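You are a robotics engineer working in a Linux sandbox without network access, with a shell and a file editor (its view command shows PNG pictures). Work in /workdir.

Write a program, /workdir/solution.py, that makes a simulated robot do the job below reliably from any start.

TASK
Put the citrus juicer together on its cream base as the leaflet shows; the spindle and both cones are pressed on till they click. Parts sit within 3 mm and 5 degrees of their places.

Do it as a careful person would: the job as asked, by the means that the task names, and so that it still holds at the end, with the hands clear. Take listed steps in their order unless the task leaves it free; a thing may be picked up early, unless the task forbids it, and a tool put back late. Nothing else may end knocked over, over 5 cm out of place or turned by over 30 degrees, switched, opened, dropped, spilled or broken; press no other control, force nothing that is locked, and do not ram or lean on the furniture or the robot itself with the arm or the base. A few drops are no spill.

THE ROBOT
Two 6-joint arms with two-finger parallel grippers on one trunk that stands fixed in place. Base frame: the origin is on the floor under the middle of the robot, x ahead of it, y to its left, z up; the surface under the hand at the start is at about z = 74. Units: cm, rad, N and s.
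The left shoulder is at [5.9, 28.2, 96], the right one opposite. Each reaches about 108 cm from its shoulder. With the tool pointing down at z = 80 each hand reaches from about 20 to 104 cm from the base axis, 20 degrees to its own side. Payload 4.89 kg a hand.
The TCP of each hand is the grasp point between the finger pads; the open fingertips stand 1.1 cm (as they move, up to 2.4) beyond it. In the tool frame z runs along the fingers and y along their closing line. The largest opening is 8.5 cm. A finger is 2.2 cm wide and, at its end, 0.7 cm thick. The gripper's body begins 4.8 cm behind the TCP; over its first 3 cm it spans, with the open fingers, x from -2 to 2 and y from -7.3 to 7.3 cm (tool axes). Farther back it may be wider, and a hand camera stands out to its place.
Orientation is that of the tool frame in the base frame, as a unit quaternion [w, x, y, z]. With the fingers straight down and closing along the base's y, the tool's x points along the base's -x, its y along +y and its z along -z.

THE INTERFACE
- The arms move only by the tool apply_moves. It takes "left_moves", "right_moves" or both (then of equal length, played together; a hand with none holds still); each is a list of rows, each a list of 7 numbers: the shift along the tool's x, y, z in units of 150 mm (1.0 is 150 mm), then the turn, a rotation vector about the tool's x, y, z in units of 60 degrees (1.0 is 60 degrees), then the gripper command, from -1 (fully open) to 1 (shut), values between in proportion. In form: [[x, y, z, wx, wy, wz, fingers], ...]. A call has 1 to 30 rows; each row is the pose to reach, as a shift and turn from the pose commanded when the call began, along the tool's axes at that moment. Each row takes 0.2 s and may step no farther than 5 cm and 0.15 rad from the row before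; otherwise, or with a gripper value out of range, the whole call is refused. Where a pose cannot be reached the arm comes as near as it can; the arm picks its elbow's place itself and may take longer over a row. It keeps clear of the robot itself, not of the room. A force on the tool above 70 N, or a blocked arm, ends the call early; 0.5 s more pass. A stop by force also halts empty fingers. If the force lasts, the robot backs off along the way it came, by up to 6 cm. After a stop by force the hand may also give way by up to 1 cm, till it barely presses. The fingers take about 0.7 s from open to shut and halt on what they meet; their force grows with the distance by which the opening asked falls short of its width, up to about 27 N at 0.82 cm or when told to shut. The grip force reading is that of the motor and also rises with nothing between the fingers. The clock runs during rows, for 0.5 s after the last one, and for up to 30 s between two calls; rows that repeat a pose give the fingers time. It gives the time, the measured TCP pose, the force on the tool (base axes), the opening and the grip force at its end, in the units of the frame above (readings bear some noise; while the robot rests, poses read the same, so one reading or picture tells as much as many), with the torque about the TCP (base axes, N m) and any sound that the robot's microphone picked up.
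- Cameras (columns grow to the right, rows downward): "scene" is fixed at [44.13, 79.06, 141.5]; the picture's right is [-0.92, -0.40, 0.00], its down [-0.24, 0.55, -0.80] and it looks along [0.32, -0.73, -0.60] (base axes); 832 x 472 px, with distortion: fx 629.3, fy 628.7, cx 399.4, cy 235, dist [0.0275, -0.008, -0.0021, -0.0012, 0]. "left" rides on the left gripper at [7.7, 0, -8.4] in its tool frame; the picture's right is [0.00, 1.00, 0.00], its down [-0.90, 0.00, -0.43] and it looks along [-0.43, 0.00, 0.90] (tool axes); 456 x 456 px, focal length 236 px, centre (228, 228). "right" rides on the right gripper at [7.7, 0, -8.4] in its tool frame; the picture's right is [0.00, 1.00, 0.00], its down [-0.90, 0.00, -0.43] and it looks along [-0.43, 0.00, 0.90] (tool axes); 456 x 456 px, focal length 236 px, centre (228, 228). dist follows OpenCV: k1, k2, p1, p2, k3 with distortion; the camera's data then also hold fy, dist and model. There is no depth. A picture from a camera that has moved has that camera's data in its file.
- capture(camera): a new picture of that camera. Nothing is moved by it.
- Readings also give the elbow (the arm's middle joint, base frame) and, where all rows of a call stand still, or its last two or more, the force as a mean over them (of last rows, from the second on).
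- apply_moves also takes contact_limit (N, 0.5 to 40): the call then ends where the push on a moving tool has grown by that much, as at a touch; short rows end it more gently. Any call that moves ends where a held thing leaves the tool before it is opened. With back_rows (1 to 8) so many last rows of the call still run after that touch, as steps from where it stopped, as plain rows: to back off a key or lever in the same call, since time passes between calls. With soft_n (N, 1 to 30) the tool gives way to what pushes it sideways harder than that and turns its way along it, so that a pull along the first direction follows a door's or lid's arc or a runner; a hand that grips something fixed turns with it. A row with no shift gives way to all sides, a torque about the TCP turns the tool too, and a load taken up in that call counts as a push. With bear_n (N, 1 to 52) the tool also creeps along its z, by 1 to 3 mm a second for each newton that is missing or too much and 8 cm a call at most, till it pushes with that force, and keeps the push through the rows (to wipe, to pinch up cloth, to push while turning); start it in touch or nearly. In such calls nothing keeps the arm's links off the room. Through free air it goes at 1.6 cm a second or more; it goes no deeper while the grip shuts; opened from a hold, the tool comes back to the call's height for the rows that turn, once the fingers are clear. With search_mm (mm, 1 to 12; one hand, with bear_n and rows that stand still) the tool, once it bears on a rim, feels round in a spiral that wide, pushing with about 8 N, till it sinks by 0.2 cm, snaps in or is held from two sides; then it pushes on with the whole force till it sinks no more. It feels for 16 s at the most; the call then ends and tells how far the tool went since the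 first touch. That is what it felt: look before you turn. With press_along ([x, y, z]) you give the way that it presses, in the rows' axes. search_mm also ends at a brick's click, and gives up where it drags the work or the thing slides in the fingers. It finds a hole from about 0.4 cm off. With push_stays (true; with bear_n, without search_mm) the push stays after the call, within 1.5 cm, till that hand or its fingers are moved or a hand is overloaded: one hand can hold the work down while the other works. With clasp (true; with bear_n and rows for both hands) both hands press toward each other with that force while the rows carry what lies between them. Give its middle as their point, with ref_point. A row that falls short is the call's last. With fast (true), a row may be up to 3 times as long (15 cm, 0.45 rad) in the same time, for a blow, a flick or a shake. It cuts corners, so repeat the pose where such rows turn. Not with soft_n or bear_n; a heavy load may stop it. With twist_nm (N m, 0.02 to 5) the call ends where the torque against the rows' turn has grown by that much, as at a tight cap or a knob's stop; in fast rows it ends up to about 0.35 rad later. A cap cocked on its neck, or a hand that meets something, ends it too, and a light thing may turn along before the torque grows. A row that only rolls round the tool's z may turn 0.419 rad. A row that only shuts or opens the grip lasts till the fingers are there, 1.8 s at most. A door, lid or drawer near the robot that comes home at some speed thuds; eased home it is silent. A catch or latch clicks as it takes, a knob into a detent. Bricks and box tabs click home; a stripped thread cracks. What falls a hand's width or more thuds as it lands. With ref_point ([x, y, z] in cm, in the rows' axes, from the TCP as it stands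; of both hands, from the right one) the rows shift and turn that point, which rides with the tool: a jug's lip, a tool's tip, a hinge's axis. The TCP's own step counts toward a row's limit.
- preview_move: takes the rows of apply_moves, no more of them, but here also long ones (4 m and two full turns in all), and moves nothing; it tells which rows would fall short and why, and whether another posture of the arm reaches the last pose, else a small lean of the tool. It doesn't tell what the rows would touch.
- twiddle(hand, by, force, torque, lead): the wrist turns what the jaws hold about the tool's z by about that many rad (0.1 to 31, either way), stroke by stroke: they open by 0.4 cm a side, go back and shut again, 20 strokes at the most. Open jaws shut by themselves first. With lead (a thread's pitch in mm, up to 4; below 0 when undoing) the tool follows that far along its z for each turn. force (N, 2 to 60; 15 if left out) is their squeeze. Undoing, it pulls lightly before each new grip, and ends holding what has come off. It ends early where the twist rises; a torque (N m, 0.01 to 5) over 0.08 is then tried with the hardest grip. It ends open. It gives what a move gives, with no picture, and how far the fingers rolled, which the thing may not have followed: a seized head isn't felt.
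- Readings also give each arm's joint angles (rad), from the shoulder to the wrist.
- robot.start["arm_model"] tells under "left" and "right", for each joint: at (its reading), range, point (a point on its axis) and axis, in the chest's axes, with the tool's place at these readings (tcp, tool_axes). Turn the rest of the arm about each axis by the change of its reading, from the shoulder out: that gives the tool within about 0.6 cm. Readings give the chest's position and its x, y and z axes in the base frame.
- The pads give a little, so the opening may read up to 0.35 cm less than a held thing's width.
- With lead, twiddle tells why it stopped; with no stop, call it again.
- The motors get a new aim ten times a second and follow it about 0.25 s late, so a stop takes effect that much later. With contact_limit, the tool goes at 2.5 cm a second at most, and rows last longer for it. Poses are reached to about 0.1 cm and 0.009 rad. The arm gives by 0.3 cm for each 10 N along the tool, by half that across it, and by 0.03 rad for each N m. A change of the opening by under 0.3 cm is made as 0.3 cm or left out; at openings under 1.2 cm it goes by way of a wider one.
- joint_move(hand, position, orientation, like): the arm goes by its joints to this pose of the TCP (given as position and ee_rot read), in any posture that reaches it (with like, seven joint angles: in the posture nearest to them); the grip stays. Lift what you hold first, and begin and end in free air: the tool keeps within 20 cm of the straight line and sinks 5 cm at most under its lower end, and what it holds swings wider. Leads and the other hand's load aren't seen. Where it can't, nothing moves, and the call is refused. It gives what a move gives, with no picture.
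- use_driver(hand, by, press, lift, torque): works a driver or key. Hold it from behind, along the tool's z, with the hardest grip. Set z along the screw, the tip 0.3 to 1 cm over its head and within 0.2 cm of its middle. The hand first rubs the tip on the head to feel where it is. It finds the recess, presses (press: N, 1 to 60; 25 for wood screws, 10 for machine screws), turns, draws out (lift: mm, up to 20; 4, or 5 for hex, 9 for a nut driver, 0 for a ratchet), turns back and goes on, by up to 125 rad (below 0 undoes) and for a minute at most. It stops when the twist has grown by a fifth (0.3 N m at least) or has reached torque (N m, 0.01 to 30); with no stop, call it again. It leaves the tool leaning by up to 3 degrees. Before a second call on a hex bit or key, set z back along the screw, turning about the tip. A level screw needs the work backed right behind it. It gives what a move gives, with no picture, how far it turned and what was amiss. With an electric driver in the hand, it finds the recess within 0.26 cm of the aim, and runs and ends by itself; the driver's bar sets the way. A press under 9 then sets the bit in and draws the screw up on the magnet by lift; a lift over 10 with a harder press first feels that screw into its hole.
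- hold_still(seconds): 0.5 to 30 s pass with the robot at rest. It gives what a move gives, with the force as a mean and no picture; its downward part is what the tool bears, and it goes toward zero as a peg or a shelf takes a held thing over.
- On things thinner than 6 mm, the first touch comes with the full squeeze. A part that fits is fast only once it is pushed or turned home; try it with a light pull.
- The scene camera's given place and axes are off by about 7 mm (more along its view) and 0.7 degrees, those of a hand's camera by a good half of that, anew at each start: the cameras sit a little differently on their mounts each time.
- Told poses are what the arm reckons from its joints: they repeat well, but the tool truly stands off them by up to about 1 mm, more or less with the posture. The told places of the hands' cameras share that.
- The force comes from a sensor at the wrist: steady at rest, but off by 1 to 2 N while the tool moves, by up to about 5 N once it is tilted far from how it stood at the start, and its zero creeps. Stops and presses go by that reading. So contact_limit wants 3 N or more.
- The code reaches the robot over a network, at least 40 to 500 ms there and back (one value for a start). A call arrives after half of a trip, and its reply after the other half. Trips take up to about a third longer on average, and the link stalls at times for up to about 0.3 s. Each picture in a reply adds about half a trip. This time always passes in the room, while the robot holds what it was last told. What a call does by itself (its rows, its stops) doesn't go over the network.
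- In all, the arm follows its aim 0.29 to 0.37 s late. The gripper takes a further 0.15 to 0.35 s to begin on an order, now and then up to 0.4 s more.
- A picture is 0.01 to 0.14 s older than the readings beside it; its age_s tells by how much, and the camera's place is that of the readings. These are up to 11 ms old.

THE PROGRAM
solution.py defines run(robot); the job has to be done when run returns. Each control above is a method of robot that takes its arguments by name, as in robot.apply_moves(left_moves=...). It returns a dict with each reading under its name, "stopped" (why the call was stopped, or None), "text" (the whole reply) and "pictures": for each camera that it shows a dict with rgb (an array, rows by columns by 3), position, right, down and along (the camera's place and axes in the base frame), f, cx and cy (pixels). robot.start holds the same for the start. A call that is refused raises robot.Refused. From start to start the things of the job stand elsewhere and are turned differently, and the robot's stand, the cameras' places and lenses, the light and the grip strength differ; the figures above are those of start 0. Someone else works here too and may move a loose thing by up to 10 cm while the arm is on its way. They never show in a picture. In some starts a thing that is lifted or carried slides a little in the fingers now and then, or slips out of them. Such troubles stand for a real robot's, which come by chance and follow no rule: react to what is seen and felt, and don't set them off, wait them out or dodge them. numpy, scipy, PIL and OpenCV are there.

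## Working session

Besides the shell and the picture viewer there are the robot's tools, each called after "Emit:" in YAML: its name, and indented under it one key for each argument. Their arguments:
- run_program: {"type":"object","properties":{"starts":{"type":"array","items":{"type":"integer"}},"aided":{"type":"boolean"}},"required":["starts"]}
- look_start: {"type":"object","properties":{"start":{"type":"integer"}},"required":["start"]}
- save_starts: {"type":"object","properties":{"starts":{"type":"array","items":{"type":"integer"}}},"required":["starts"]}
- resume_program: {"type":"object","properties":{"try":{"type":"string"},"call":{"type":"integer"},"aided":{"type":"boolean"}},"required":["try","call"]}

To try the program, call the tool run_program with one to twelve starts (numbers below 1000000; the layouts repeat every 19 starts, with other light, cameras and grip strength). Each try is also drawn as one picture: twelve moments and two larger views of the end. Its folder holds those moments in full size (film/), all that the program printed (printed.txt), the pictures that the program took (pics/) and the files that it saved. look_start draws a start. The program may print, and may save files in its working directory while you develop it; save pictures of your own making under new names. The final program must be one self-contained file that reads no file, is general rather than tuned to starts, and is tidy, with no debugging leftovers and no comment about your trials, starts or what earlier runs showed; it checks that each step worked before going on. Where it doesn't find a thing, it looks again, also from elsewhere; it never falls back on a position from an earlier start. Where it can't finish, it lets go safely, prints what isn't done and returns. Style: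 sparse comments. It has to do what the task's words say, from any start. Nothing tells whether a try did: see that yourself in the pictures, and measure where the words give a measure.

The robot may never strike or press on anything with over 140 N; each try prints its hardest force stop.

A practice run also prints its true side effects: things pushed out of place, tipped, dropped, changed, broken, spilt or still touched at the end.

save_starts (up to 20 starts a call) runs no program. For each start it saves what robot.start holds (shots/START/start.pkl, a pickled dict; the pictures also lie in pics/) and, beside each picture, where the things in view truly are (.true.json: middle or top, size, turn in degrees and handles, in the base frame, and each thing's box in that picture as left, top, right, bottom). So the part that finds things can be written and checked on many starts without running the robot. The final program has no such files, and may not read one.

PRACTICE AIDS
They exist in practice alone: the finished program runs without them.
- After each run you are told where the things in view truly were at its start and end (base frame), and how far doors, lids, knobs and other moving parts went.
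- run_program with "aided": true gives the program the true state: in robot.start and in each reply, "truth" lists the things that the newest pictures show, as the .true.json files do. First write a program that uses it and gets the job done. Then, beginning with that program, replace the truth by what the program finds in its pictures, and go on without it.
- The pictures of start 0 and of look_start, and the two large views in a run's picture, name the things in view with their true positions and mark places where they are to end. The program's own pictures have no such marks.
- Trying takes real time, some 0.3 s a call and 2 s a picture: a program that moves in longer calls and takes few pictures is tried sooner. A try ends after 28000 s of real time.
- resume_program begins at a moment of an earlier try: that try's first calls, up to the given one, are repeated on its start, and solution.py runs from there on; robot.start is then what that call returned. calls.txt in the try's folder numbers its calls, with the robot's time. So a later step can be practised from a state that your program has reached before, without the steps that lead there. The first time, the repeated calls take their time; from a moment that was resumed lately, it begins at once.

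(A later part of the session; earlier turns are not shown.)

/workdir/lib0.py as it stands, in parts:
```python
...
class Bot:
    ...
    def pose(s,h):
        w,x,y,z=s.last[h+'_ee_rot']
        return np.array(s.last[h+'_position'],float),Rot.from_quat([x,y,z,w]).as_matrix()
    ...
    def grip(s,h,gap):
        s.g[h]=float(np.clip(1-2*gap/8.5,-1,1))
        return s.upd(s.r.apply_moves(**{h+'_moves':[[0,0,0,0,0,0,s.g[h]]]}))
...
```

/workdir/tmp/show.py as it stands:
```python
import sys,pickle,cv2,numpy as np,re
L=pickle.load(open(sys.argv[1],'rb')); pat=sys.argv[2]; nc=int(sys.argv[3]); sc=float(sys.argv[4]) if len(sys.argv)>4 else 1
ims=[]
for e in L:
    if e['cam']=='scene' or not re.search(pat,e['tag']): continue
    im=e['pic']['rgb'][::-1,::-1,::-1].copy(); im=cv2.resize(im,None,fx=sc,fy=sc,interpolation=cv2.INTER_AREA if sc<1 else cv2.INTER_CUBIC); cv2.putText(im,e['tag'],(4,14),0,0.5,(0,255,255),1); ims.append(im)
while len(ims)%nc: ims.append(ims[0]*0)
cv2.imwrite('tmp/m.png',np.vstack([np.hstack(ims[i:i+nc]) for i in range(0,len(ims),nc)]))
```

```bash
cd /workdir; cat > tmp/slide.py <<'E'
import pickle,numpy as np,glob,sys
from scipy.spatial.transform import Rotation as Rot
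for f in sorted(glob.glob(sys.argv[1]+'*/calls.pkl')):
    C=pickle.load(open(f,'rb')); prev={}; last={}
    print(f)
    for i,(n,o) in enumerate(C):
        last.update(o)
        T={t['name']:t for t in o.get('truth',[])}
        for h in('left','right'):
            if last[h+'_gripper_force']<15: 
                for k in [k for k in prev if k[0]==h]: del prev[k]
                continue
            w,x,y,z=last[h+'_ee_rot']; R=Rot.from_quat([x,y,z,w]).as_matrix(); p=np.array(last[h+'_position'])
            for nme,t in T.items():
                rel=R.T@(np.array(t['centre'])-p)
                if (h,nme) in prev:
                    d=rel-prev[h,nme][0]
                    if (np.linalg.norm(d)>0.17 or abs(t['tilt']-prev[h,nme][1])>1) and 'spindle' not in nme and t['foot_top_z'][0]>74.2 and abs(last[h+'_ft_force'][2])<3 and not o['stopped'] and np.linalg.norm(rel)<9: print('   ',i,n,nme,d.round(2),prev[h,nme][1],t['tilt'],t['foot_top_z'],last[h+'_finger_gap'])
                    prev[h,nme]=(rel,t['tilt'])
                elif np.linalg.norm(rel)<7 and t['foot_top_z'][0]<74.7 and nme not in('spindle block','juicer base'): prev[h,nme]=(rel,t['tilt'])
E
python3 tmp/slide.py runs/008; grep -h "^$" -c runs/008_start23/printed.txt; python3 tmp/show.py runs/008_start23/log.pkl 'survey|cal' 6 0.72
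```

```text
runs/008_start19/calls.pkl
runs/008_start20/calls.pkl
    119 apply_moves pulp basket [ 0.04 -0.07  0.66] 0 1 [92.2, 95.8] 3.47
runs/008_start21/calls.pkl
runs/008_start23/calls.pkl
runs/008_start24/calls.pkl
runs/008_start25/calls.pkl
    223 apply_moves dome lid [ 0.05  0.15 -0.02] 0 2 [96.7, 107.4] 2.48
runs/008_start26/calls.pkl
    119 apply_moves pulp basket [-0.06  0.04  0.35] 0 0 [92.6, 96.1] 3.48
runs/008_start27/calls.pkl
0
```

View /workdir/tmp/m.png

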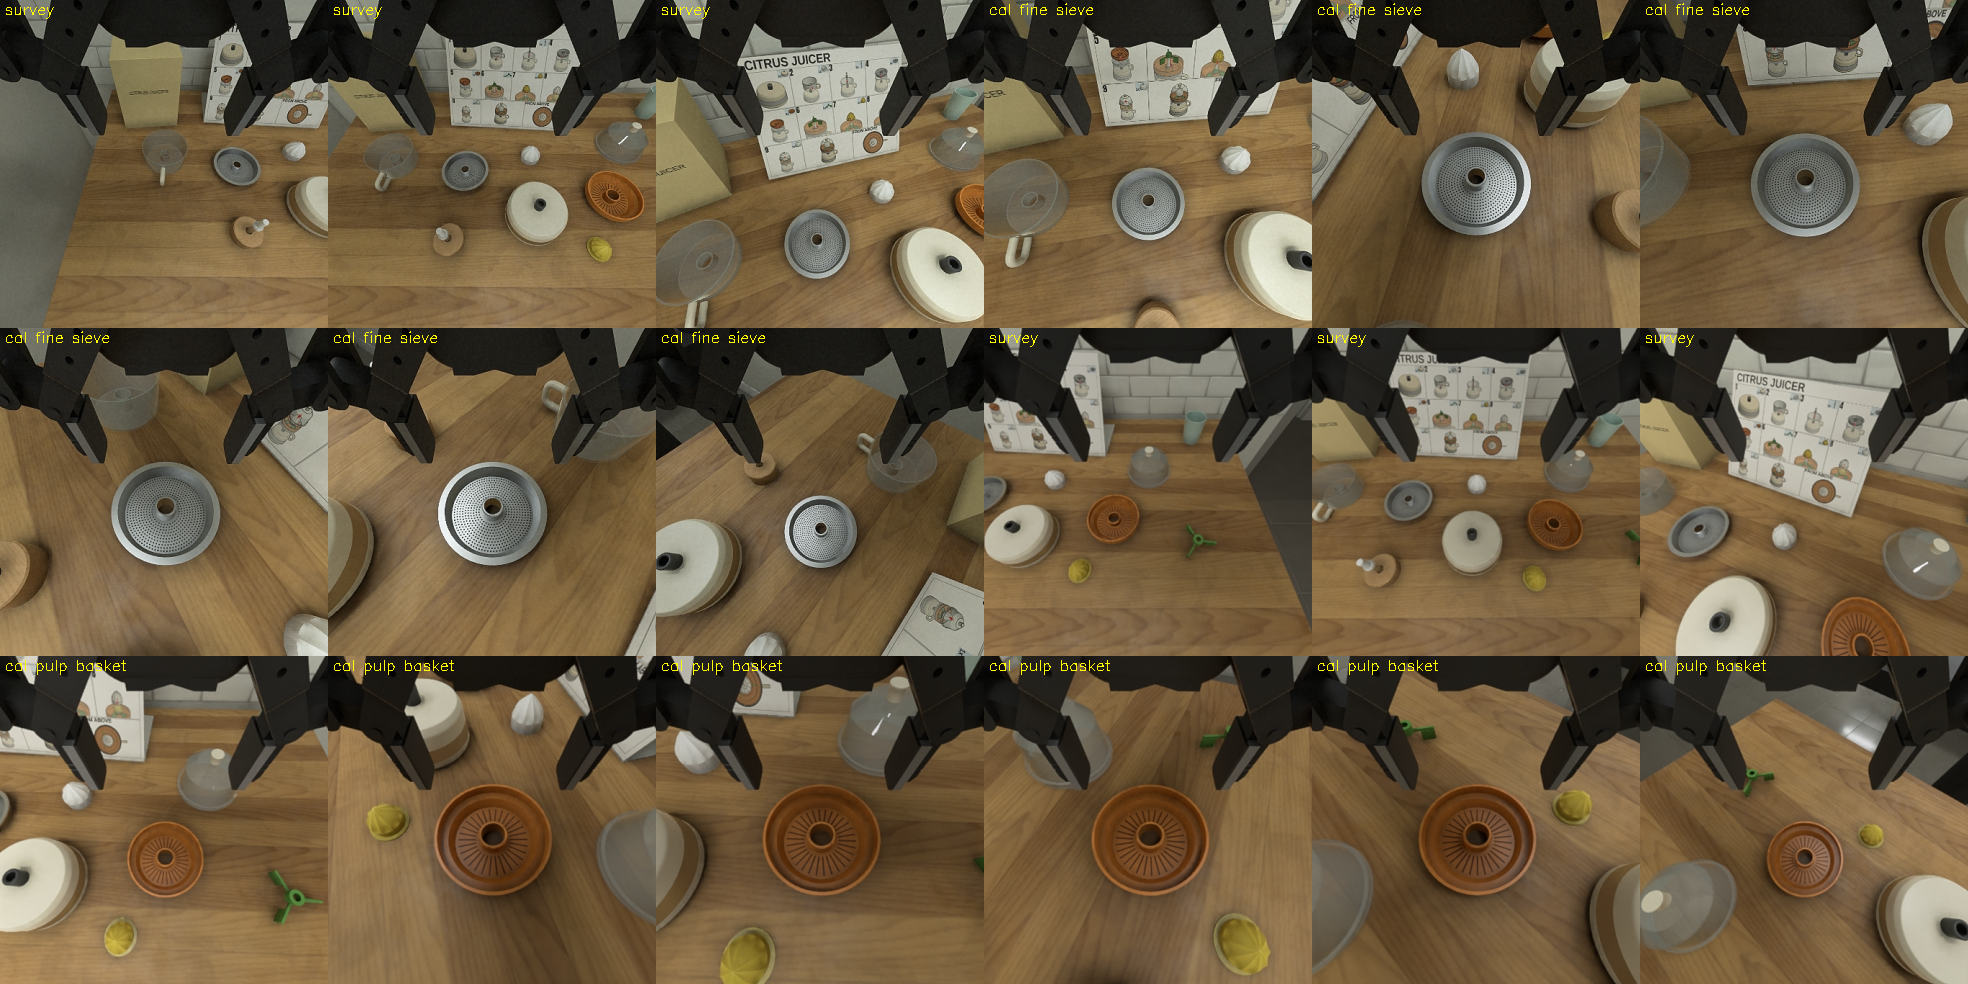

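```bash
mkdir -p /workdir/src; cd /workdir
cat > src/a_geom.py <<'E'
"""Assembles the citrus juicer with two arms, guided by the hand cameras and the wrist force."""
from dataclasses import dataclass, replace

import cv2
import numpy as np
from scipy.optimize import least_squares
from scipy.spatial.transform import Rotation

TABLE = 74.0
UP = np.array([0.0, 0.0, 1.0])


def unit(v):
    return v / np.maximum(np.linalg.norm(v, axis=-1, keepdims=True), 1e-9)


def turn(vector):
    return Rotation.from_rotvec(vector).as_matrix()


def heading(degrees):
    return np.array([np.cos(np.radians(degrees)), np.sin(np.radians(degrees)), 0.0])


def wrap(degrees):
    return (degrees + 180) % 360 - 180


def pointing(yaw, lean=0.0):
    """Tool axes with the fingers down, leaning by `lean` degrees toward the heading `yaw`."""
    return Rotation.from_euler("ZY", [yaw, 180 - lean], degrees=True).as_matrix()


@dataclass
class Pose:
    p: np.ndarray
    R: np.ndarray

    def __matmul__(self, other):
        if isinstance(other, Pose):
            return Pose(self @ other.p, self.R @ other.R)
        return self.p + np.asarray(other) @ self.R.T

    def __add__(self, shift):
        return Pose(self.p + shift, self.R)

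    @property
    def inverse(self):
        return Pose(-self.R.T @ self.p, self.R.T)

    @property
    def tilt(self):
        return np.degrees(np.arccos(np.clip(self.R[2, 2], -1, 1)))


def upright(x, y, z=TABLE, yaw=0.0):
    return Pose(np.array([x, y, z], float), turn(UP * np.radians(yaw)))


def fingertip(gap):
    """How far the fingertips stand beyond the TCP at this opening."""
    return float(np.interp(gap, [1.2, 2.6, 4, 5.5, 7, 8.5], [2.43, 2.4, 2.28, 2.03, 1.65, 1.1]))


def finger_hulls(gap):
    """Corners of the convex pieces of the fingers and palm, in the tool frame."""
    y, z = gap / 2, fingertip(gap)
    pad = [(y, z), (y + 0.7, z), (y + 1.45, z - 0.6), (y + 1.45, z - 3.9), (y, z - 3.9)]
    link = [(y, z - 3.5), (y + 1.5, z - 3.4), (y + 3.3, z - 4.3), (7.3, -7.0), (7.3, -9.0), (0.5, -8.0)]
    palm = [(0, -4.8), (2.0, -4.8), (3.8, -8.0), (0, -9.0)]
    return [np.array([(sx * half, sy * a, b) for a, b in outline for sx in (-1, 1)])
            for outline, half in ((pad, 1.15), (link, 1.9), (palm, 1.9)) for sy in (-1, 1)]
E
cat > src/c_vision.py <<'E'


class View:
    """One picture of a hand camera, with its edge and colour features."""

    def __init__(self, picture, tool, gap, mount):
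        self.told = Pose(np.array(picture["position"], float),
                         np.column_stack([picture["right"], picture["down"], picture["along"]]))
        self.focal = picture["f"]
        self.centre = np.array([picture["cx"], picture["cy"]]) - 0.5
        self.tool, self.gap, self.mount = tool, gap, mount
        rgb = picture["rgb"].astype(np.float32)
        self.size = rgb.shape[:2]
        red, green, blue = cv2.split(cv2.GaussianBlur(rgb, (0, 0), 0.6))
        total = red + green + blue + 30
        self.colour = cv2.merge([total / np.median(total), (red - blue) / total, (2 * green - red - blue) / total])
        light = total / cv2.GaussianBlur(total, (0, 0), 12)
        self.features = cv2.merge([light, 3 * self.colour[..., 1], 2 * self.colour[..., 2]])
        dx, dy = (cv2.Sobel(self.features, cv2.CV_32F, *order, scale=1 / 8) for order in ((1, 0), (0, 1)))
        self.tensor = cv2.merge([(dx * dx).sum(2), (dx * dy).sum(2), (dy * dy).sum(2)])
        self.free = self.outside_fingers()

    def camera(self, mount=None):
        mount = self.mount if mount is None else mount
        return self.told @ Pose(mount[:3], turn(mount[3:]))

    def project(self, points, mount=None):
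        local = self.camera(mount).inverse @ points
        return local[..., :2] / np.maximum(local[..., 2:], 0.5) * self.focal + self.centre

    def outside_fingers(self):
        mask = np.ones(self.size, np.uint8)
        for hull in finger_hulls(self.gap):
            cv2.fillConvexPoly(mask, cv2.convexHull(self.project(self.tool @ hull).astype(np.int32)), 0)
        margin = 7 if self.mount.any() else 25
        mask = cv2.erode(mask, np.ones((margin, margin), np.uint8))
        return np.pad(mask[3:-3, 3:-3], 3).astype(np.float32)

    @staticmethod
    def sample(image, pixels):
        flat = pixels.reshape(-1, pixels.shape[-2], 2).astype(np.float32)
        values = cv2.remap(image, flat, None, cv2.INTER_LINEAR)
        return values.reshape(pixels.shape[:-1] + image.shape[2:])

    def sees(self, pixels):
        return self.sample(self.free, pixels) > 0.9

    def edge_strength(self, pixels, normals):
        """From 0 to 1: how clearly an edge with this normal runs through each pixel."""
        xx, xy, yy = np.moveaxis(self.sample(self.tensor, pixels), -1, 0)
        nx, ny = normals[..., 0], normals[..., 1]
        across = np.maximum(xx * nx * nx + 2 * xy * nx * ny + yy * ny * ny, 0)
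        strength = np.maximum(np.sqrt(across) - 1.5 * np.sqrt(np.maximum(xx + yy - across, 0)), 0)
        return strength / (strength + 0.04)

    def nearest_edges(self, pixels, normals, reach):
        """The signed distance along each normal to the likeliest edge, and its weight."""
        steps = np.arange(-reach - 1.5, reach + 1.6, 0.5)
        line = pixels[:, None] + steps[:, None] * normals[:, None]
        side = normals[:, None, ::-1] * [1, -1]
        profile = sum(self.sample(self.features, line + k * side) for k in (-1, 0, 1)) / 3
        slope = np.linalg.norm(profile[:, 2:] - profile[:, :-2], axis=2)
        before, here, after = slope[:, :-2], slope[:, 1:-1], slope[:, 2:]
        steps = steps[2:-2]
        peaks = np.sqrt(here) * (here >= before) * (here > after) * np.exp(-(steps / reach) ** 2)
        pick = np.arange(len(pixels)), peaks.argmax(1)
        a, b, c = before[pick], here[pick], after[pick]
        distance = steps[pick[1]] + 0.25 * np.clip((c - a) / np.maximum(2 * b - a - c, 1e-6), -1, 1)
        return distance, (peaks[pick] > 0) * b ** 2 / (b ** 2 + 0.05 ** 2)
E
cat > tmp/dev.py <<'E'
import pickle,glob,numpy as np,cv2,sys,os
os.chdir('/workdir')
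for f in sorted(glob.glob('src/[a-d]_*.py')): exec(open(f).read())
NAME={'juicer base':'base','juice jug':'jug','fine sieve':'sieve','pulp basket':'basket','pulp paddle':'paddle','dome lid':'lid','drive spindle':'spindle','small cone':'small cone','large cone':'large cone','spindle block':'block'}
def tpose(t):
    c=np.array(t['centre'],float); a=heading(t['yaw'])
    if t['name']=='juice jug': c-=2.2*a
    if t['name']=='pulp paddle': c-=1.12*a
    return upright(c[0],c[1],t['foot_top_z'][0] if t['tilt']==0 else c[2]-t['size'][2]/2,t['yaw'])
def load(run):
    L=pickle.load(open(f'runs/{run}/log.pkl','rb'))
    C=[o for n,o in pickle.load(open(f'runs/{run}/calls.pkl','rb'))]
    N=[n for n,o in pickle.load(open(f'runs/{run}/calls.pkl','rb'))]
    last={};k=0;T={}
    for n,o in zip(N,C):
        last.update(o)
        for t in o.get('truth',[]):
            if t['name'] in NAME: T[NAME[t['name']]]=t
        if n=='capture':
            e=L[k];k+=1; e['T']=dict(T)
            if e['cam']!='scene': e['gap']=last[e['cam']+'_finger_gap']; e['tool']=Pose(*e['pose'][e['cam']])
    return [e for e in L if e['cam']!='scene']
def view(e,m=None): return View(e['pic'],e['tool'],e['gap'],np.zeros(6) if m is None else m)
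RUNS=[f'008_start{s}' for s in (19,20,21,23,24,25,26,27)]
def sheet(ims,nc,name='tmp/m.png'):
    ims=list(ims)
    while len(ims)%nc: ims.append(ims[0]*0)
    cv2.imwrite(name,np.vstack([np.hstack(ims[i:i+nc]) for i in range(0,len(ims),nc)]))
E
cat > tmp/cal0.py <<'E'
exec(open('/workdir/tmp/dev.py').read())
def ring(r,z,n=72):
    a=np.arange(n)*2*np.pi/n
    return np.stack([r*np.cos(a),r*np.sin(a),0*a+z],1),np.stack([-np.sin(a),np.cos(a),0*a],1)
out={}
for run in RUNS:
  L=load(run)
  for h,nm,circ in(('left','sieve',[(6.8,2.5)]),('right','basket',[(6.8,3.4)])):
    E=[e for e in L if e['cam']==h and (e['tag'].startswith('cal') or e['tag']=='survey')]
    V=[view(e) for e in E]; c=tpose(E[0]['T'][nm]).p
    X,Tn=ring(*circ[0]); 
    m=np.zeros(6); M=[]
    init=[]
    for v in V:
        g=np.mgrid[-1.2:1.21:0.05,-1.2:1.21:0.05].reshape(2,-1).T; g=np.c_[g,0*g[:,0]]
        u=v.project(c+X); n=unit(v.project(c+X+0.01*Tn)-u)[:,::-1]*[1,-1]
        U=v.project(c+X+g[:,None]); 
        # chroma step across the rim
        d=np.abs(v.sample(v.colour,U+2*n)-v.sample(v.colour,U-2*n))[...,1]
        s=(np.minimum(d,0.12)*v.sees(U)).sum(1); init.append(g[s.argmax()])
    q=np.zeros(8)
    for it in range(5):
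        M=[]
        for v,g in zip(V,init):
            P=c+X+(g if it==0 else [q[6],q[7],0]); 
            u=v.project(P,q[:6]); n=unit(v.project(P+0.01*Tn,q[:6])-u)[:,::-1]*[1,-1]
            d,w=v.nearest_edges(u,n,2.0 if it<3 else 1.5); w=w*v.sees(u)
            M.append((v,u+d[:,None]*n,n,w))
        f=lambda q: np.concatenate([((v.project(c+X+[q[6],q[7],0],q[:6])-t)*n).sum(1)*w for v,t,n,w in M])
        r=least_squares(f,q,loss='cauchy',f_scale=0.5); q=r.x
    res=f(q)
    print(run,h,q[:3].round(2),np.degrees(q[3:6]).round(2),q[6:].round(2),np.median(np.abs(res[res!=0])).round(2))
    out[run,h]=q[:6]
pickle.dump(out,open('tmp/mounts.pkl','wb'))
E
python3 tmp/cal0.py
```

```text
008_start19 left [ 0.39  0.29 -0.5 ] [ 0.03  0.14 -0.03] [ 0.09 -0.04] 0.17
008_start19 right [ 0.    0.2  -0.23] [-0.24  0.46  0.04] [0.05 0.06] 0.2
008_start20 left [-0.31 -0.16  0.26] [ 0.16 -0.17  0.21] [-0.01 -0.03] 0.2
008_start20 right [-0.02  0.38  0.1 ] [-0.07  0.05 -0.24] [ 0.14 -0.09] 0.38
008_start21 left [ 0.16 -0.05  0.22] [0.25 0.25 0.21] [0.06 0.05] 0.2
008_start21 right [-0.31  0.24 -0.3 ] [ 0.06  0.9  -0.32] [-0.01  0.01] 0.42
008_start23 left [ 0.08  0.15 -0.07] [ 0.17  0.02 -0.31] [ 0.11 -0.09] 0.18
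008_start23 right [0.21 0.23 0.08] [-0.28 -0.11 -0.22] [0.01 0.07] 0.38
008_start24 left [0.08 0.05 0.85] [0.18 0.07 0.24] [0.03 0.03] 0.18
008_start24 right [ 0.36  0.02 -0.19] [-0.44 -0.45 -0.07] [ 0.01 -0.05] 0.26
008_start25 left [-0.22 -0.17 -0.59] [-0.42 -0.13 -0.32] [-0.02  0.04] 0.18
008_start25 right [-0.34 -0.03 -0.45] [-0.12 -0.02 -0.4 ] [-0.08 -0.05] 0.21
008_start26 left [ 0.01  0.08 -0.06] [0.04 0.24 0.4 ] [-0.09  0.02] 0.19
008_start26 right [-0.15  0.06 -0.23] [-0.16  0.25 -0.18] [-0.08 -0.11] 0.24
008_start27 left [ 0.06  0.25 -0.6 ] [-0.2  -0.04  0.25] [-0.08  0.04] 0.19
008_start27 right [ 0.36 -0.22 -0.48] [ 0.13 -0.55  1.08] [-0.07 -0.09] 0.21
```

```bash
cd /workdir; cat > tmp/hough.py <<'E'
exec(open('/workdir/tmp/dev.py').read())
M=pickle.load(open('tmp/mounts.pkl','rb'))
SZ={'base':(8,9.6),'jug':(7.2,7),'sieve':(7.2,3),'basket':(7.2,4),'lid':(7.6,10.4),'block':(4,11.9),'small cone':(3,4),'large cone':(3.2,6),'paddle':(1.6,3.7)}
acc={}
a=np.arange(48)*2*np.pi/48
for run in RUNS:
  for e in load(run):
    if not any(k in e['tag'] for k in('cal','high','pre','survey')): continue
    v=view(e,M[run,e['cam']])
    for nm,(R,H) in SZ.items():
        t=e['T'].get(nm)
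        if t is None or t['foot_top_z'][0]!=74.0 or t['tilt']: continue
        c=tpose(t).p; cam=v.camera().p; dist=np.linalg.norm(cam-c)
        if dist>34 or not v.sees(v.project(c[None]+[0,0,H/2]))[0]: continue
        if nm=='base' and not any(k in e['tag'] for k in('cal','survey','jug')): continue
        if nm=='block' and not any(k in e['tag'] for k in('cal','survey','jug','spindle')): continue
        r,z=np.meshgrid(np.arange(0.2,R,0.05),np.arange(-0.3,H,0.05))
        X=c+np.stack([r[...,None]*np.cos(a),r[...,None]*np.sin(a),z[...,None]+0*a],-1)
        u=v.project(X); n=unit(np.roll(u,1,2)-np.roll(u,-1,2))[...,::-1]*[1,-1]
        ok=v.sees(u); s=v.edge_strength(u,n)*ok
        A=acc.setdefault(nm,[0,0]); A[0]=A[0]+s.sum(2); A[1]=A[1]+ok.sum(2)
from scipy.ndimage import maximum_filter
ims=[]
for nm,(A,N) in acc.items():
    S=A/np.maximum(N,1); pk=np.argwhere((S==maximum_filter(S,5))&(S>0.35*S.max()))
    pk=sorted(pk,key=lambda p:-S[tuple(p)])[:14]
    print(nm,' '.join(f'({0.2+0.05*j:.2f},{-0.3+0.05*i:.2f}:{S[i,j]:.2f})' for i,j in pk))
    im=np.zeros((250,165),np.uint8); im[:S.shape[0],:S.shape[1]]=S/S.max()*255
    im=cv2.applyColorMap(cv2.resize(im[::-1],None,fx=2.3,fy=2.3,interpolation=cv2.INTER_CUBIC),cv2.COLORMAP_INFERNO); cv2.putText(im,nm,(4,14),0,0.5,(0,255,255),1)
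    for k in range(1,12):
        y=int(575-(k+0.3)*46); cv2.putText(im,str(k),(362,y+4),0,0.4,(255,255,255)); x=int((k-0.2)*46); cv2.putText(im,str(k),(x-4,572),0,0.4,(255,255,255))
    ims.append(im)
sheet(ims,5)
E
time python3 tmp/hough.py
```

```text
jug (6.65,6.60:0.54) (1.25,3.10:0.50) (1.40,2.80:0.45) (1.50,3.10:0.43) (5.85,0.35:0.41) (6.35,6.75:0.40) (6.40,6.50:0.38) (1.55,0.45:0.31) (0.85,2.20:0.27) (1.40,0.00:0.25) (0.55,1.65:0.25)
sieve (1.05,2.60:0.85) (6.80,2.45:0.82) (5.95,2.50:0.70) (5.45,0.60:0.61) (6.80,1.25:0.51) (6.75,-0.30:0.35) (5.90,0.80:0.34)
block (0.60,11.45:0.66) (1.05,8.35:0.52) (3.45,3.15:0.49) (0.75,3.25:0.47) (1.00,7.55:0.38)
base (7.40,4.25:0.59) (7.30,4.05:0.58) (6.45,6.85:0.47) (7.60,1.05:0.46) (7.65,2.20:0.45) (7.05,5.95:0.43) (7.30,0.45:0.43) (7.35,0.65:0.43) (1.30,7.00:0.40) (1.70,7.35:0.34) (0.30,9.25:0.34) (7.25,5.05:0.32) (1.40,7.60:0.30) (0.85,7.25:0.27)
basket (1.45,2.80:0.79) (6.80,3.40:0.72) (6.45,3.90:0.71) (1.20,1.25:0.61) (1.90,1.50:0.56) (4.95,0.75:0.55) (6.80,1.50:0.55) (6.80,1.65:0.55) (6.45,2.30:0.53) (1.65,0.00:0.48) (5.50,2.30:0.48) (6.75,0.55:0.47) (5.60,3.55:0.42) (5.60,3.30:0.42)
lid (1.30,10.10:0.51) (5.80,5.95:0.46) (7.25,1.45:0.45) (6.90,3.15:0.38) (6.85,3.35:0.38) (6.85,3.70:0.38) (6.85,3.85:0.38) (7.30,-0.05:0.35) (6.75,0.70:0.31) (6.75,0.90:0.31) (3.55,8.35:0.25) (1.05,7.75:0.20)
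paddle (0.60,3.25:0.59) (1.20,3.25:0.56)
small cone (2.70,0.30:0.49) (2.30,1.50:0.41) (2.45,1.10:0.41) (2.15,0.15:0.27) (1.80,0.30:0.19)
large cone (2.90,2.20:0.38) (2.95,0.30:0.31) (2.90,0.10:0.31) (3.15,1.10:0.28) (0.20,5.95:0.16)
real	0m19.689s
user	0m19.627s
sys	0m1.045s
```

View /workdir/tmp/m.png

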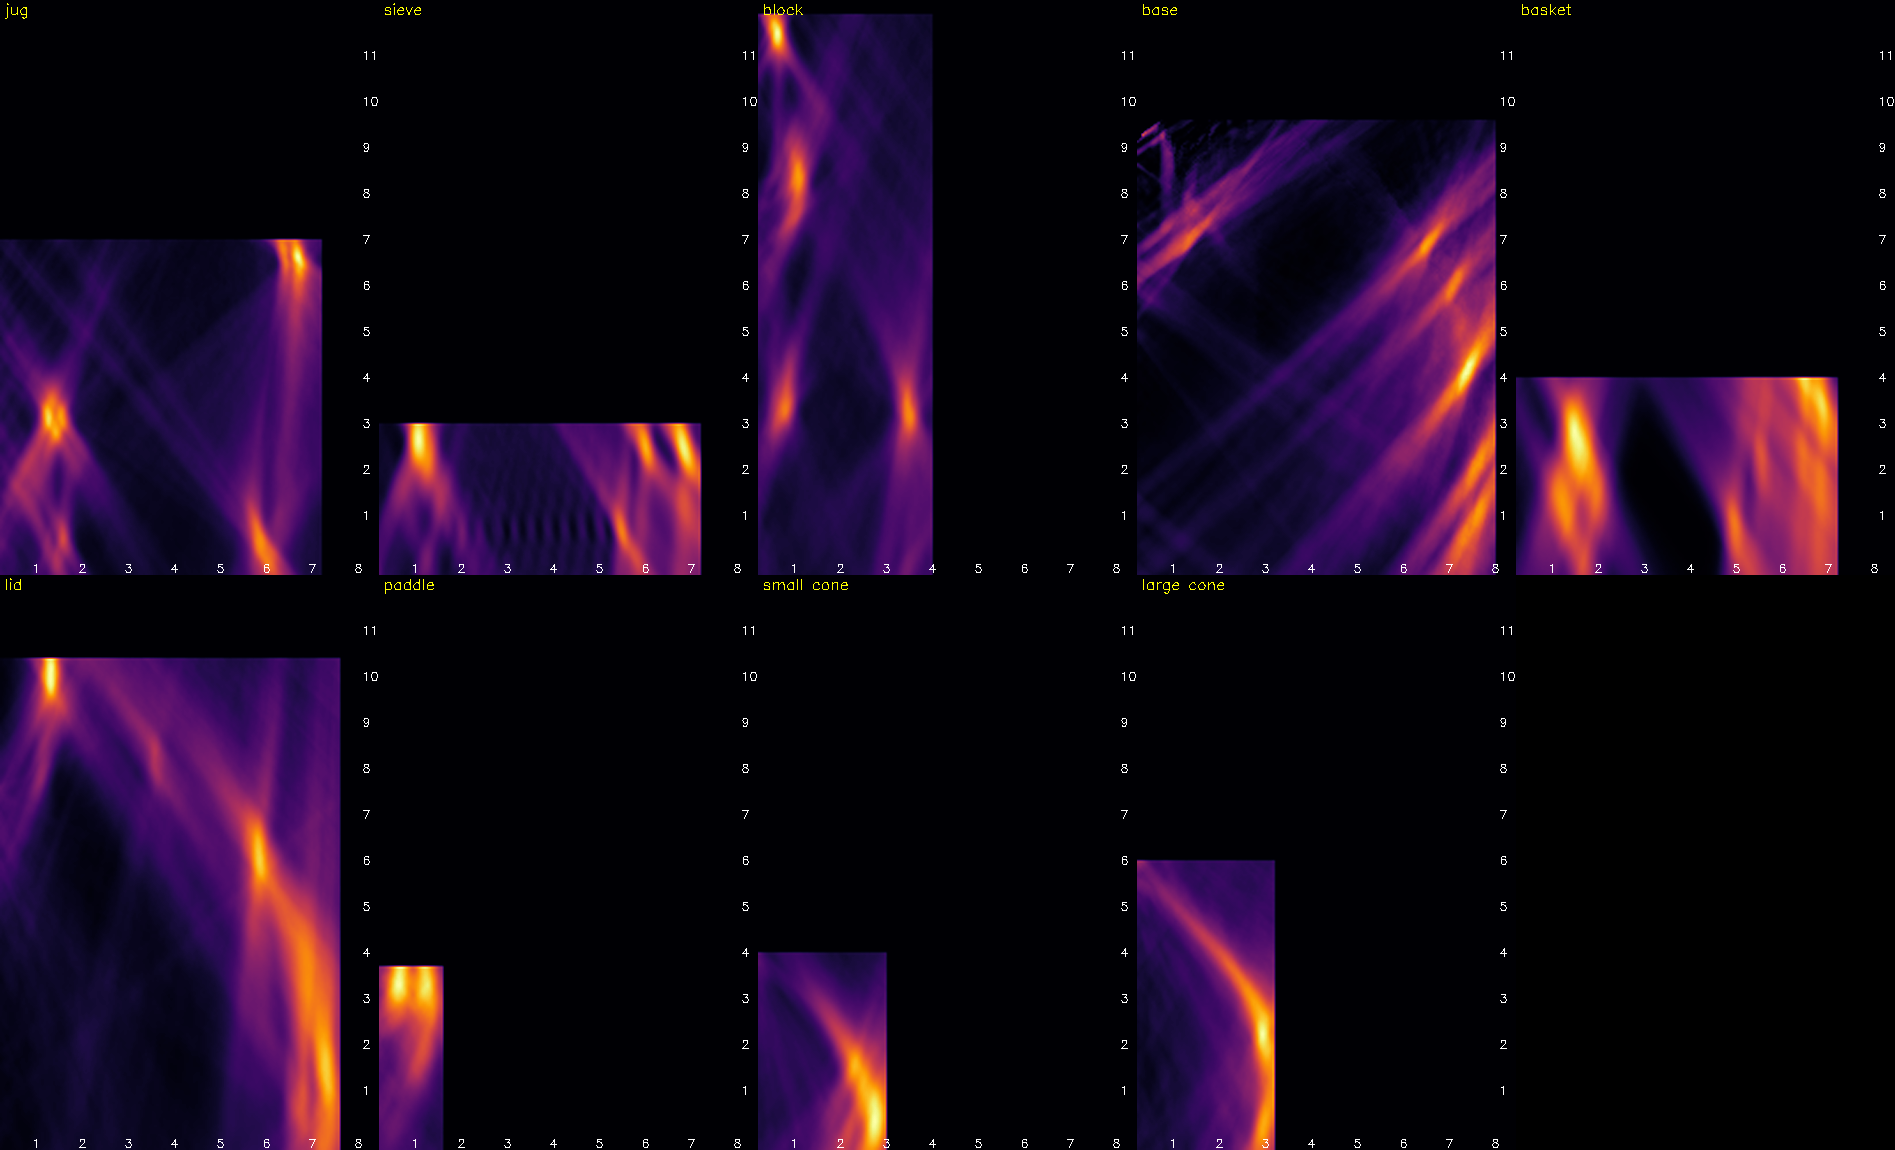

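```bash
cd /workdir; cat > src/b_parts.py <<'E'


class Shape:
    """A solid of revolution. Outline corners are (radius, height), with a third item where they show as a ring."""

    def __init__(self, outline, clear=False, lines=()):
        self.corners = np.array([corner[:2] for corner in outline], float)
        self.rings = [i for i, corner in enumerate(outline) if len(corner) > 2]
        self.clear = clear
        self.lines = np.array(lines, float).reshape(-1, 2, 3)
        self.radius, self.height = self.corners.max(0)

    def hides(self, points, eye):
        """Whether the solid lies between each point and the eye."""
        ray = eye - points
        rise = np.where(np.abs(ray[:, 2:]) < 1e-3, 1e-3, ray[:, 2:])
        (r, z), (dr, dz) = self.corners[:-1].T, np.diff(self.corners, axis=0).T
        s0, s1 = (z - points[:, 2:]) / rise, dz / rise
        h0, h1 = points[:, None, :2] + s0[..., None] * ray[:, None, :2], s1[..., None] * ray[:, None, :2]
        a, b, c = (h1 * h1).sum(2) - dr * dr, (h0 * h1).sum(2) - r * dr, (h0 * h0).sum(2) - r * r
        a = np.where(np.abs(a) < 1e-9, 1e-9, a)
        square = b * b - a * c
        u = (np.array([-1, 1])[:, None, None] * np.sqrt(np.abs(square)) - b) / a
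        ahead = (s0 + u * s1) * np.linalg.norm(ray, axis=1, keepdims=True) > 0.12
        return ((square > 0) & (u >= 0) & (u <= 1) & ahead).any((0, 2))

    def edges(self, eye):
        """Points and tangents of the rings and contours that an eye at this place sees."""
        points, tangents = [], []
        for r, z in self.corners[self.rings]:
            angles = np.linspace(0, 360, int(22 + 10 * r), endpoint=False)
            points.append(r * circle(angles) + z * UP)
            tangents.append(circle(angles + 90))
        lines = list(self.lines)
        away, bearing = np.hypot(*eye[:2]), np.degrees(np.arctan2(eye[1], eye[0]))
        for (r0, z0), (r1, z1) in zip(self.corners[:-1], self.corners[1:]):
            if z1 - z0 > 0.35:
                cosine = (r0 + (r1 - r0) / (z1 - z0) * (eye[2] - z0)) / max(away, 1e-3)
                if abs(cosine) < 0.9:
                    for side in circle(bearing + np.array([-1, 1]) * np.degrees(np.arccos(cosine))):
                        lines.append((r0 * side + z0 * UP, r1 * side + z1 * UP))
        for a, b in lines:
            count = int(2 + 2.5 * np.linalg.norm(b - a))
            points.append(a + (np.arange(count)[:, None] + 0.5) / count * (b - a))
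            tangents.append(np.tile(unit(b - a), (count, 1)))
        points, tangents = np.vstack(points), np.vstack(tangents)
        seen = np.ones(len(points), bool) if self.clear else ~self.hides(points, eye)
        return points[seen], tangents[seen]


RING = True
BLADE = np.array([[(1.5, side, 2.25), (4.7, side, 2.25)] for side in (-0.16, 0.16)])
SHAPES = {
    "base": Shape([(0, 0), (7.3, 0), (7.5, 0.6), (7.5, 1.6, RING), (7.35, 4.1, RING), (7.05, 5.95), (6.45, 7.0),
                   (1.1, 7.0, RING), (1.1, 9.2, RING), (0.75, 9.2, RING), (0.65, 9.0), (0.65, 7.0), (0, 7.0)]),
    "jug": Shape([(1.25, 0), (6.0, 0, RING), (6.7, 6.5, RING), (6.4, 6.5), (5.8, 0.4), (1.5, 0.4),
                  (1.5, 3.1, RING), (1.25, 3.1, RING), (1.25, 0)], clear=True),
    "spindle": Shape([(0, 0), (0.6, 0, RING), (0.6, 6.9), (1.0, 6.9, RING), (1.0, 7.7, RING), (0.6, 7.7),
                      (0.6, 10.9, RING), (0, 10.9)]),
    "sieve": Shape([(1.1, 0), (5.7, 0), (6.2, 2.2), (6.8, 2.2), (6.8, 2.5, RING), (5.95, 2.5, RING), (5.45, 0.5, RING),
                    (1.4, 0.5), (1.3, 2.5), (1.1, 2.5, RING), (1.1, 0)]),
    "basket": Shape([(1.5, 0), (5.1, 0), (5.7, 1.65), (6.8, 1.65, RING), (6.8, 3.4, RING), (6.5, 3.4, RING),
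                     (6.5, 2.3), (5.5, 2.3, RING), (4.95, 0.6, RING), (1.8, 0.6), (1.75, 2.8), (1.5, 2.8, RING),
                     (1.5, 0)]),
    "paddle": Shape([(0.65, 1.8), (1.2, 1.8, RING), (1.2, 3.3, RING), (0.65, 3.3, RING), (0.65, 1.8)],
                    lines=[BLADE @ turn(UP * np.radians(angle)).T for angle in (0, 120, 240)]),
    "small cone": Shape([(0, 0), (2.6, 0), (2.6, 0.3, RING), (2.15, 0.3, RING), (2.15, 1.4, RING), (1.5, 2.8), (0, 3.7)]),
    "large cone": Shape([(0, 0), (2.8, 0, RING), (2.8, 2.1), (2.2, 3.5), (0, 5.55)]),
    "lid": Shape([(6.3, 0), (6.3, 0.8), (7.25, 0.8, RING), (7.25, 1.4, RING), (6.8, 1.4), (5.8, 6.0, RING), (3.55, 8.2),
                  (1.25, 8.3, RING), (1.25, 10.0, RING), (0, 10.0)]),
    "block": Shape([(0, 0), (3.5, 0, RING), (3.5, 3.3, RING), (0.75, 3.3, RING), (0.75, 0.6), (0, 0.6)]),
}
E
python3 - <<'E'
s=open('/workdir/src/a_geom.py').read()
s=s.replace('''def heading(degrees):
    return np.array([np.cos(np.radians(degrees)), np.sin(np.radians(degrees)), 0.0])
''','''def circle(degrees):
    """Level unit vectors with these headings."""
    angle = np.radians(degrees)
    return np.stack([np.cos(angle), np.sin(angle), 0.0 * angle], -1)
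''')
open('/workdir/src/a_geom.py','w').write(s)
E
sed -i 's/heading(/circle(/' tmp/dev.py
cat >> tmp/dev.py <<'E'
def overlay(v,shape,pose,S=470,label='',marg=1.25,col=(0,0,255),rgb=None,base=None):
    X,Tn=shape.edges(pose.inverse@v.camera().p); u=v.project(pose@X); ok=v.sees(u)
    lo,hi=u.min(0),u.max(0); c=(lo+hi)/2; s=S/(max(hi-lo)*marg+8)
    Mx=np.array([[-s,0,S/2+s*c[0]],[0,-s,S/2+s*c[1]]])
    im=cv2.warpAffine(np.ascontiguousarray(rgb[...,::-1]),Mx,(S,S),flags=cv2.INTER_CUBIC)
    for p,k in zip(u@Mx[:,:2].T+Mx[:,2],ok): cv2.circle(im,tuple(int(x*16) for x in p),20,col if k else (255,0,0),-1,cv2.LINE_AA,4)
    cv2.putText(im,label,(4,14),0,0.5,(0,255,255),1); return im
E
cat > tmp/ov1.py <<'E'
exec(open('/workdir/tmp/dev.py').read())
M=pickle.load(open('tmp/mounts.pkl','rb'))
run=sys.argv[1]; L=load(run); ims=[]
def one(tag,nm,k=0):
    e=[e for e in L if e['tag']==tag][k]; v=view(e,M[run,e['cam']]); ims.append(overlay(v,SHAPES[nm],tpose(e['T'][nm]),label=tag,rgb=e['pic']['rgb']))
one('survey','base',1);one('survey','base',2);one('juice jug pre','jug');one('drive spindle pre','spindle');one('drive spindle pre','block');one('fine sieve pre','sieve');one('pulp basket pre','basket');one('pulp paddle pre','paddle');one('small cone pre','small cone');one('large cone pre','large cone');one('dome lid pre','lid');one('survey','lid',5)
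sheet(ims,4)
E
python3 tmp/ov1.py 008_start21
```

```text
(no output)
```

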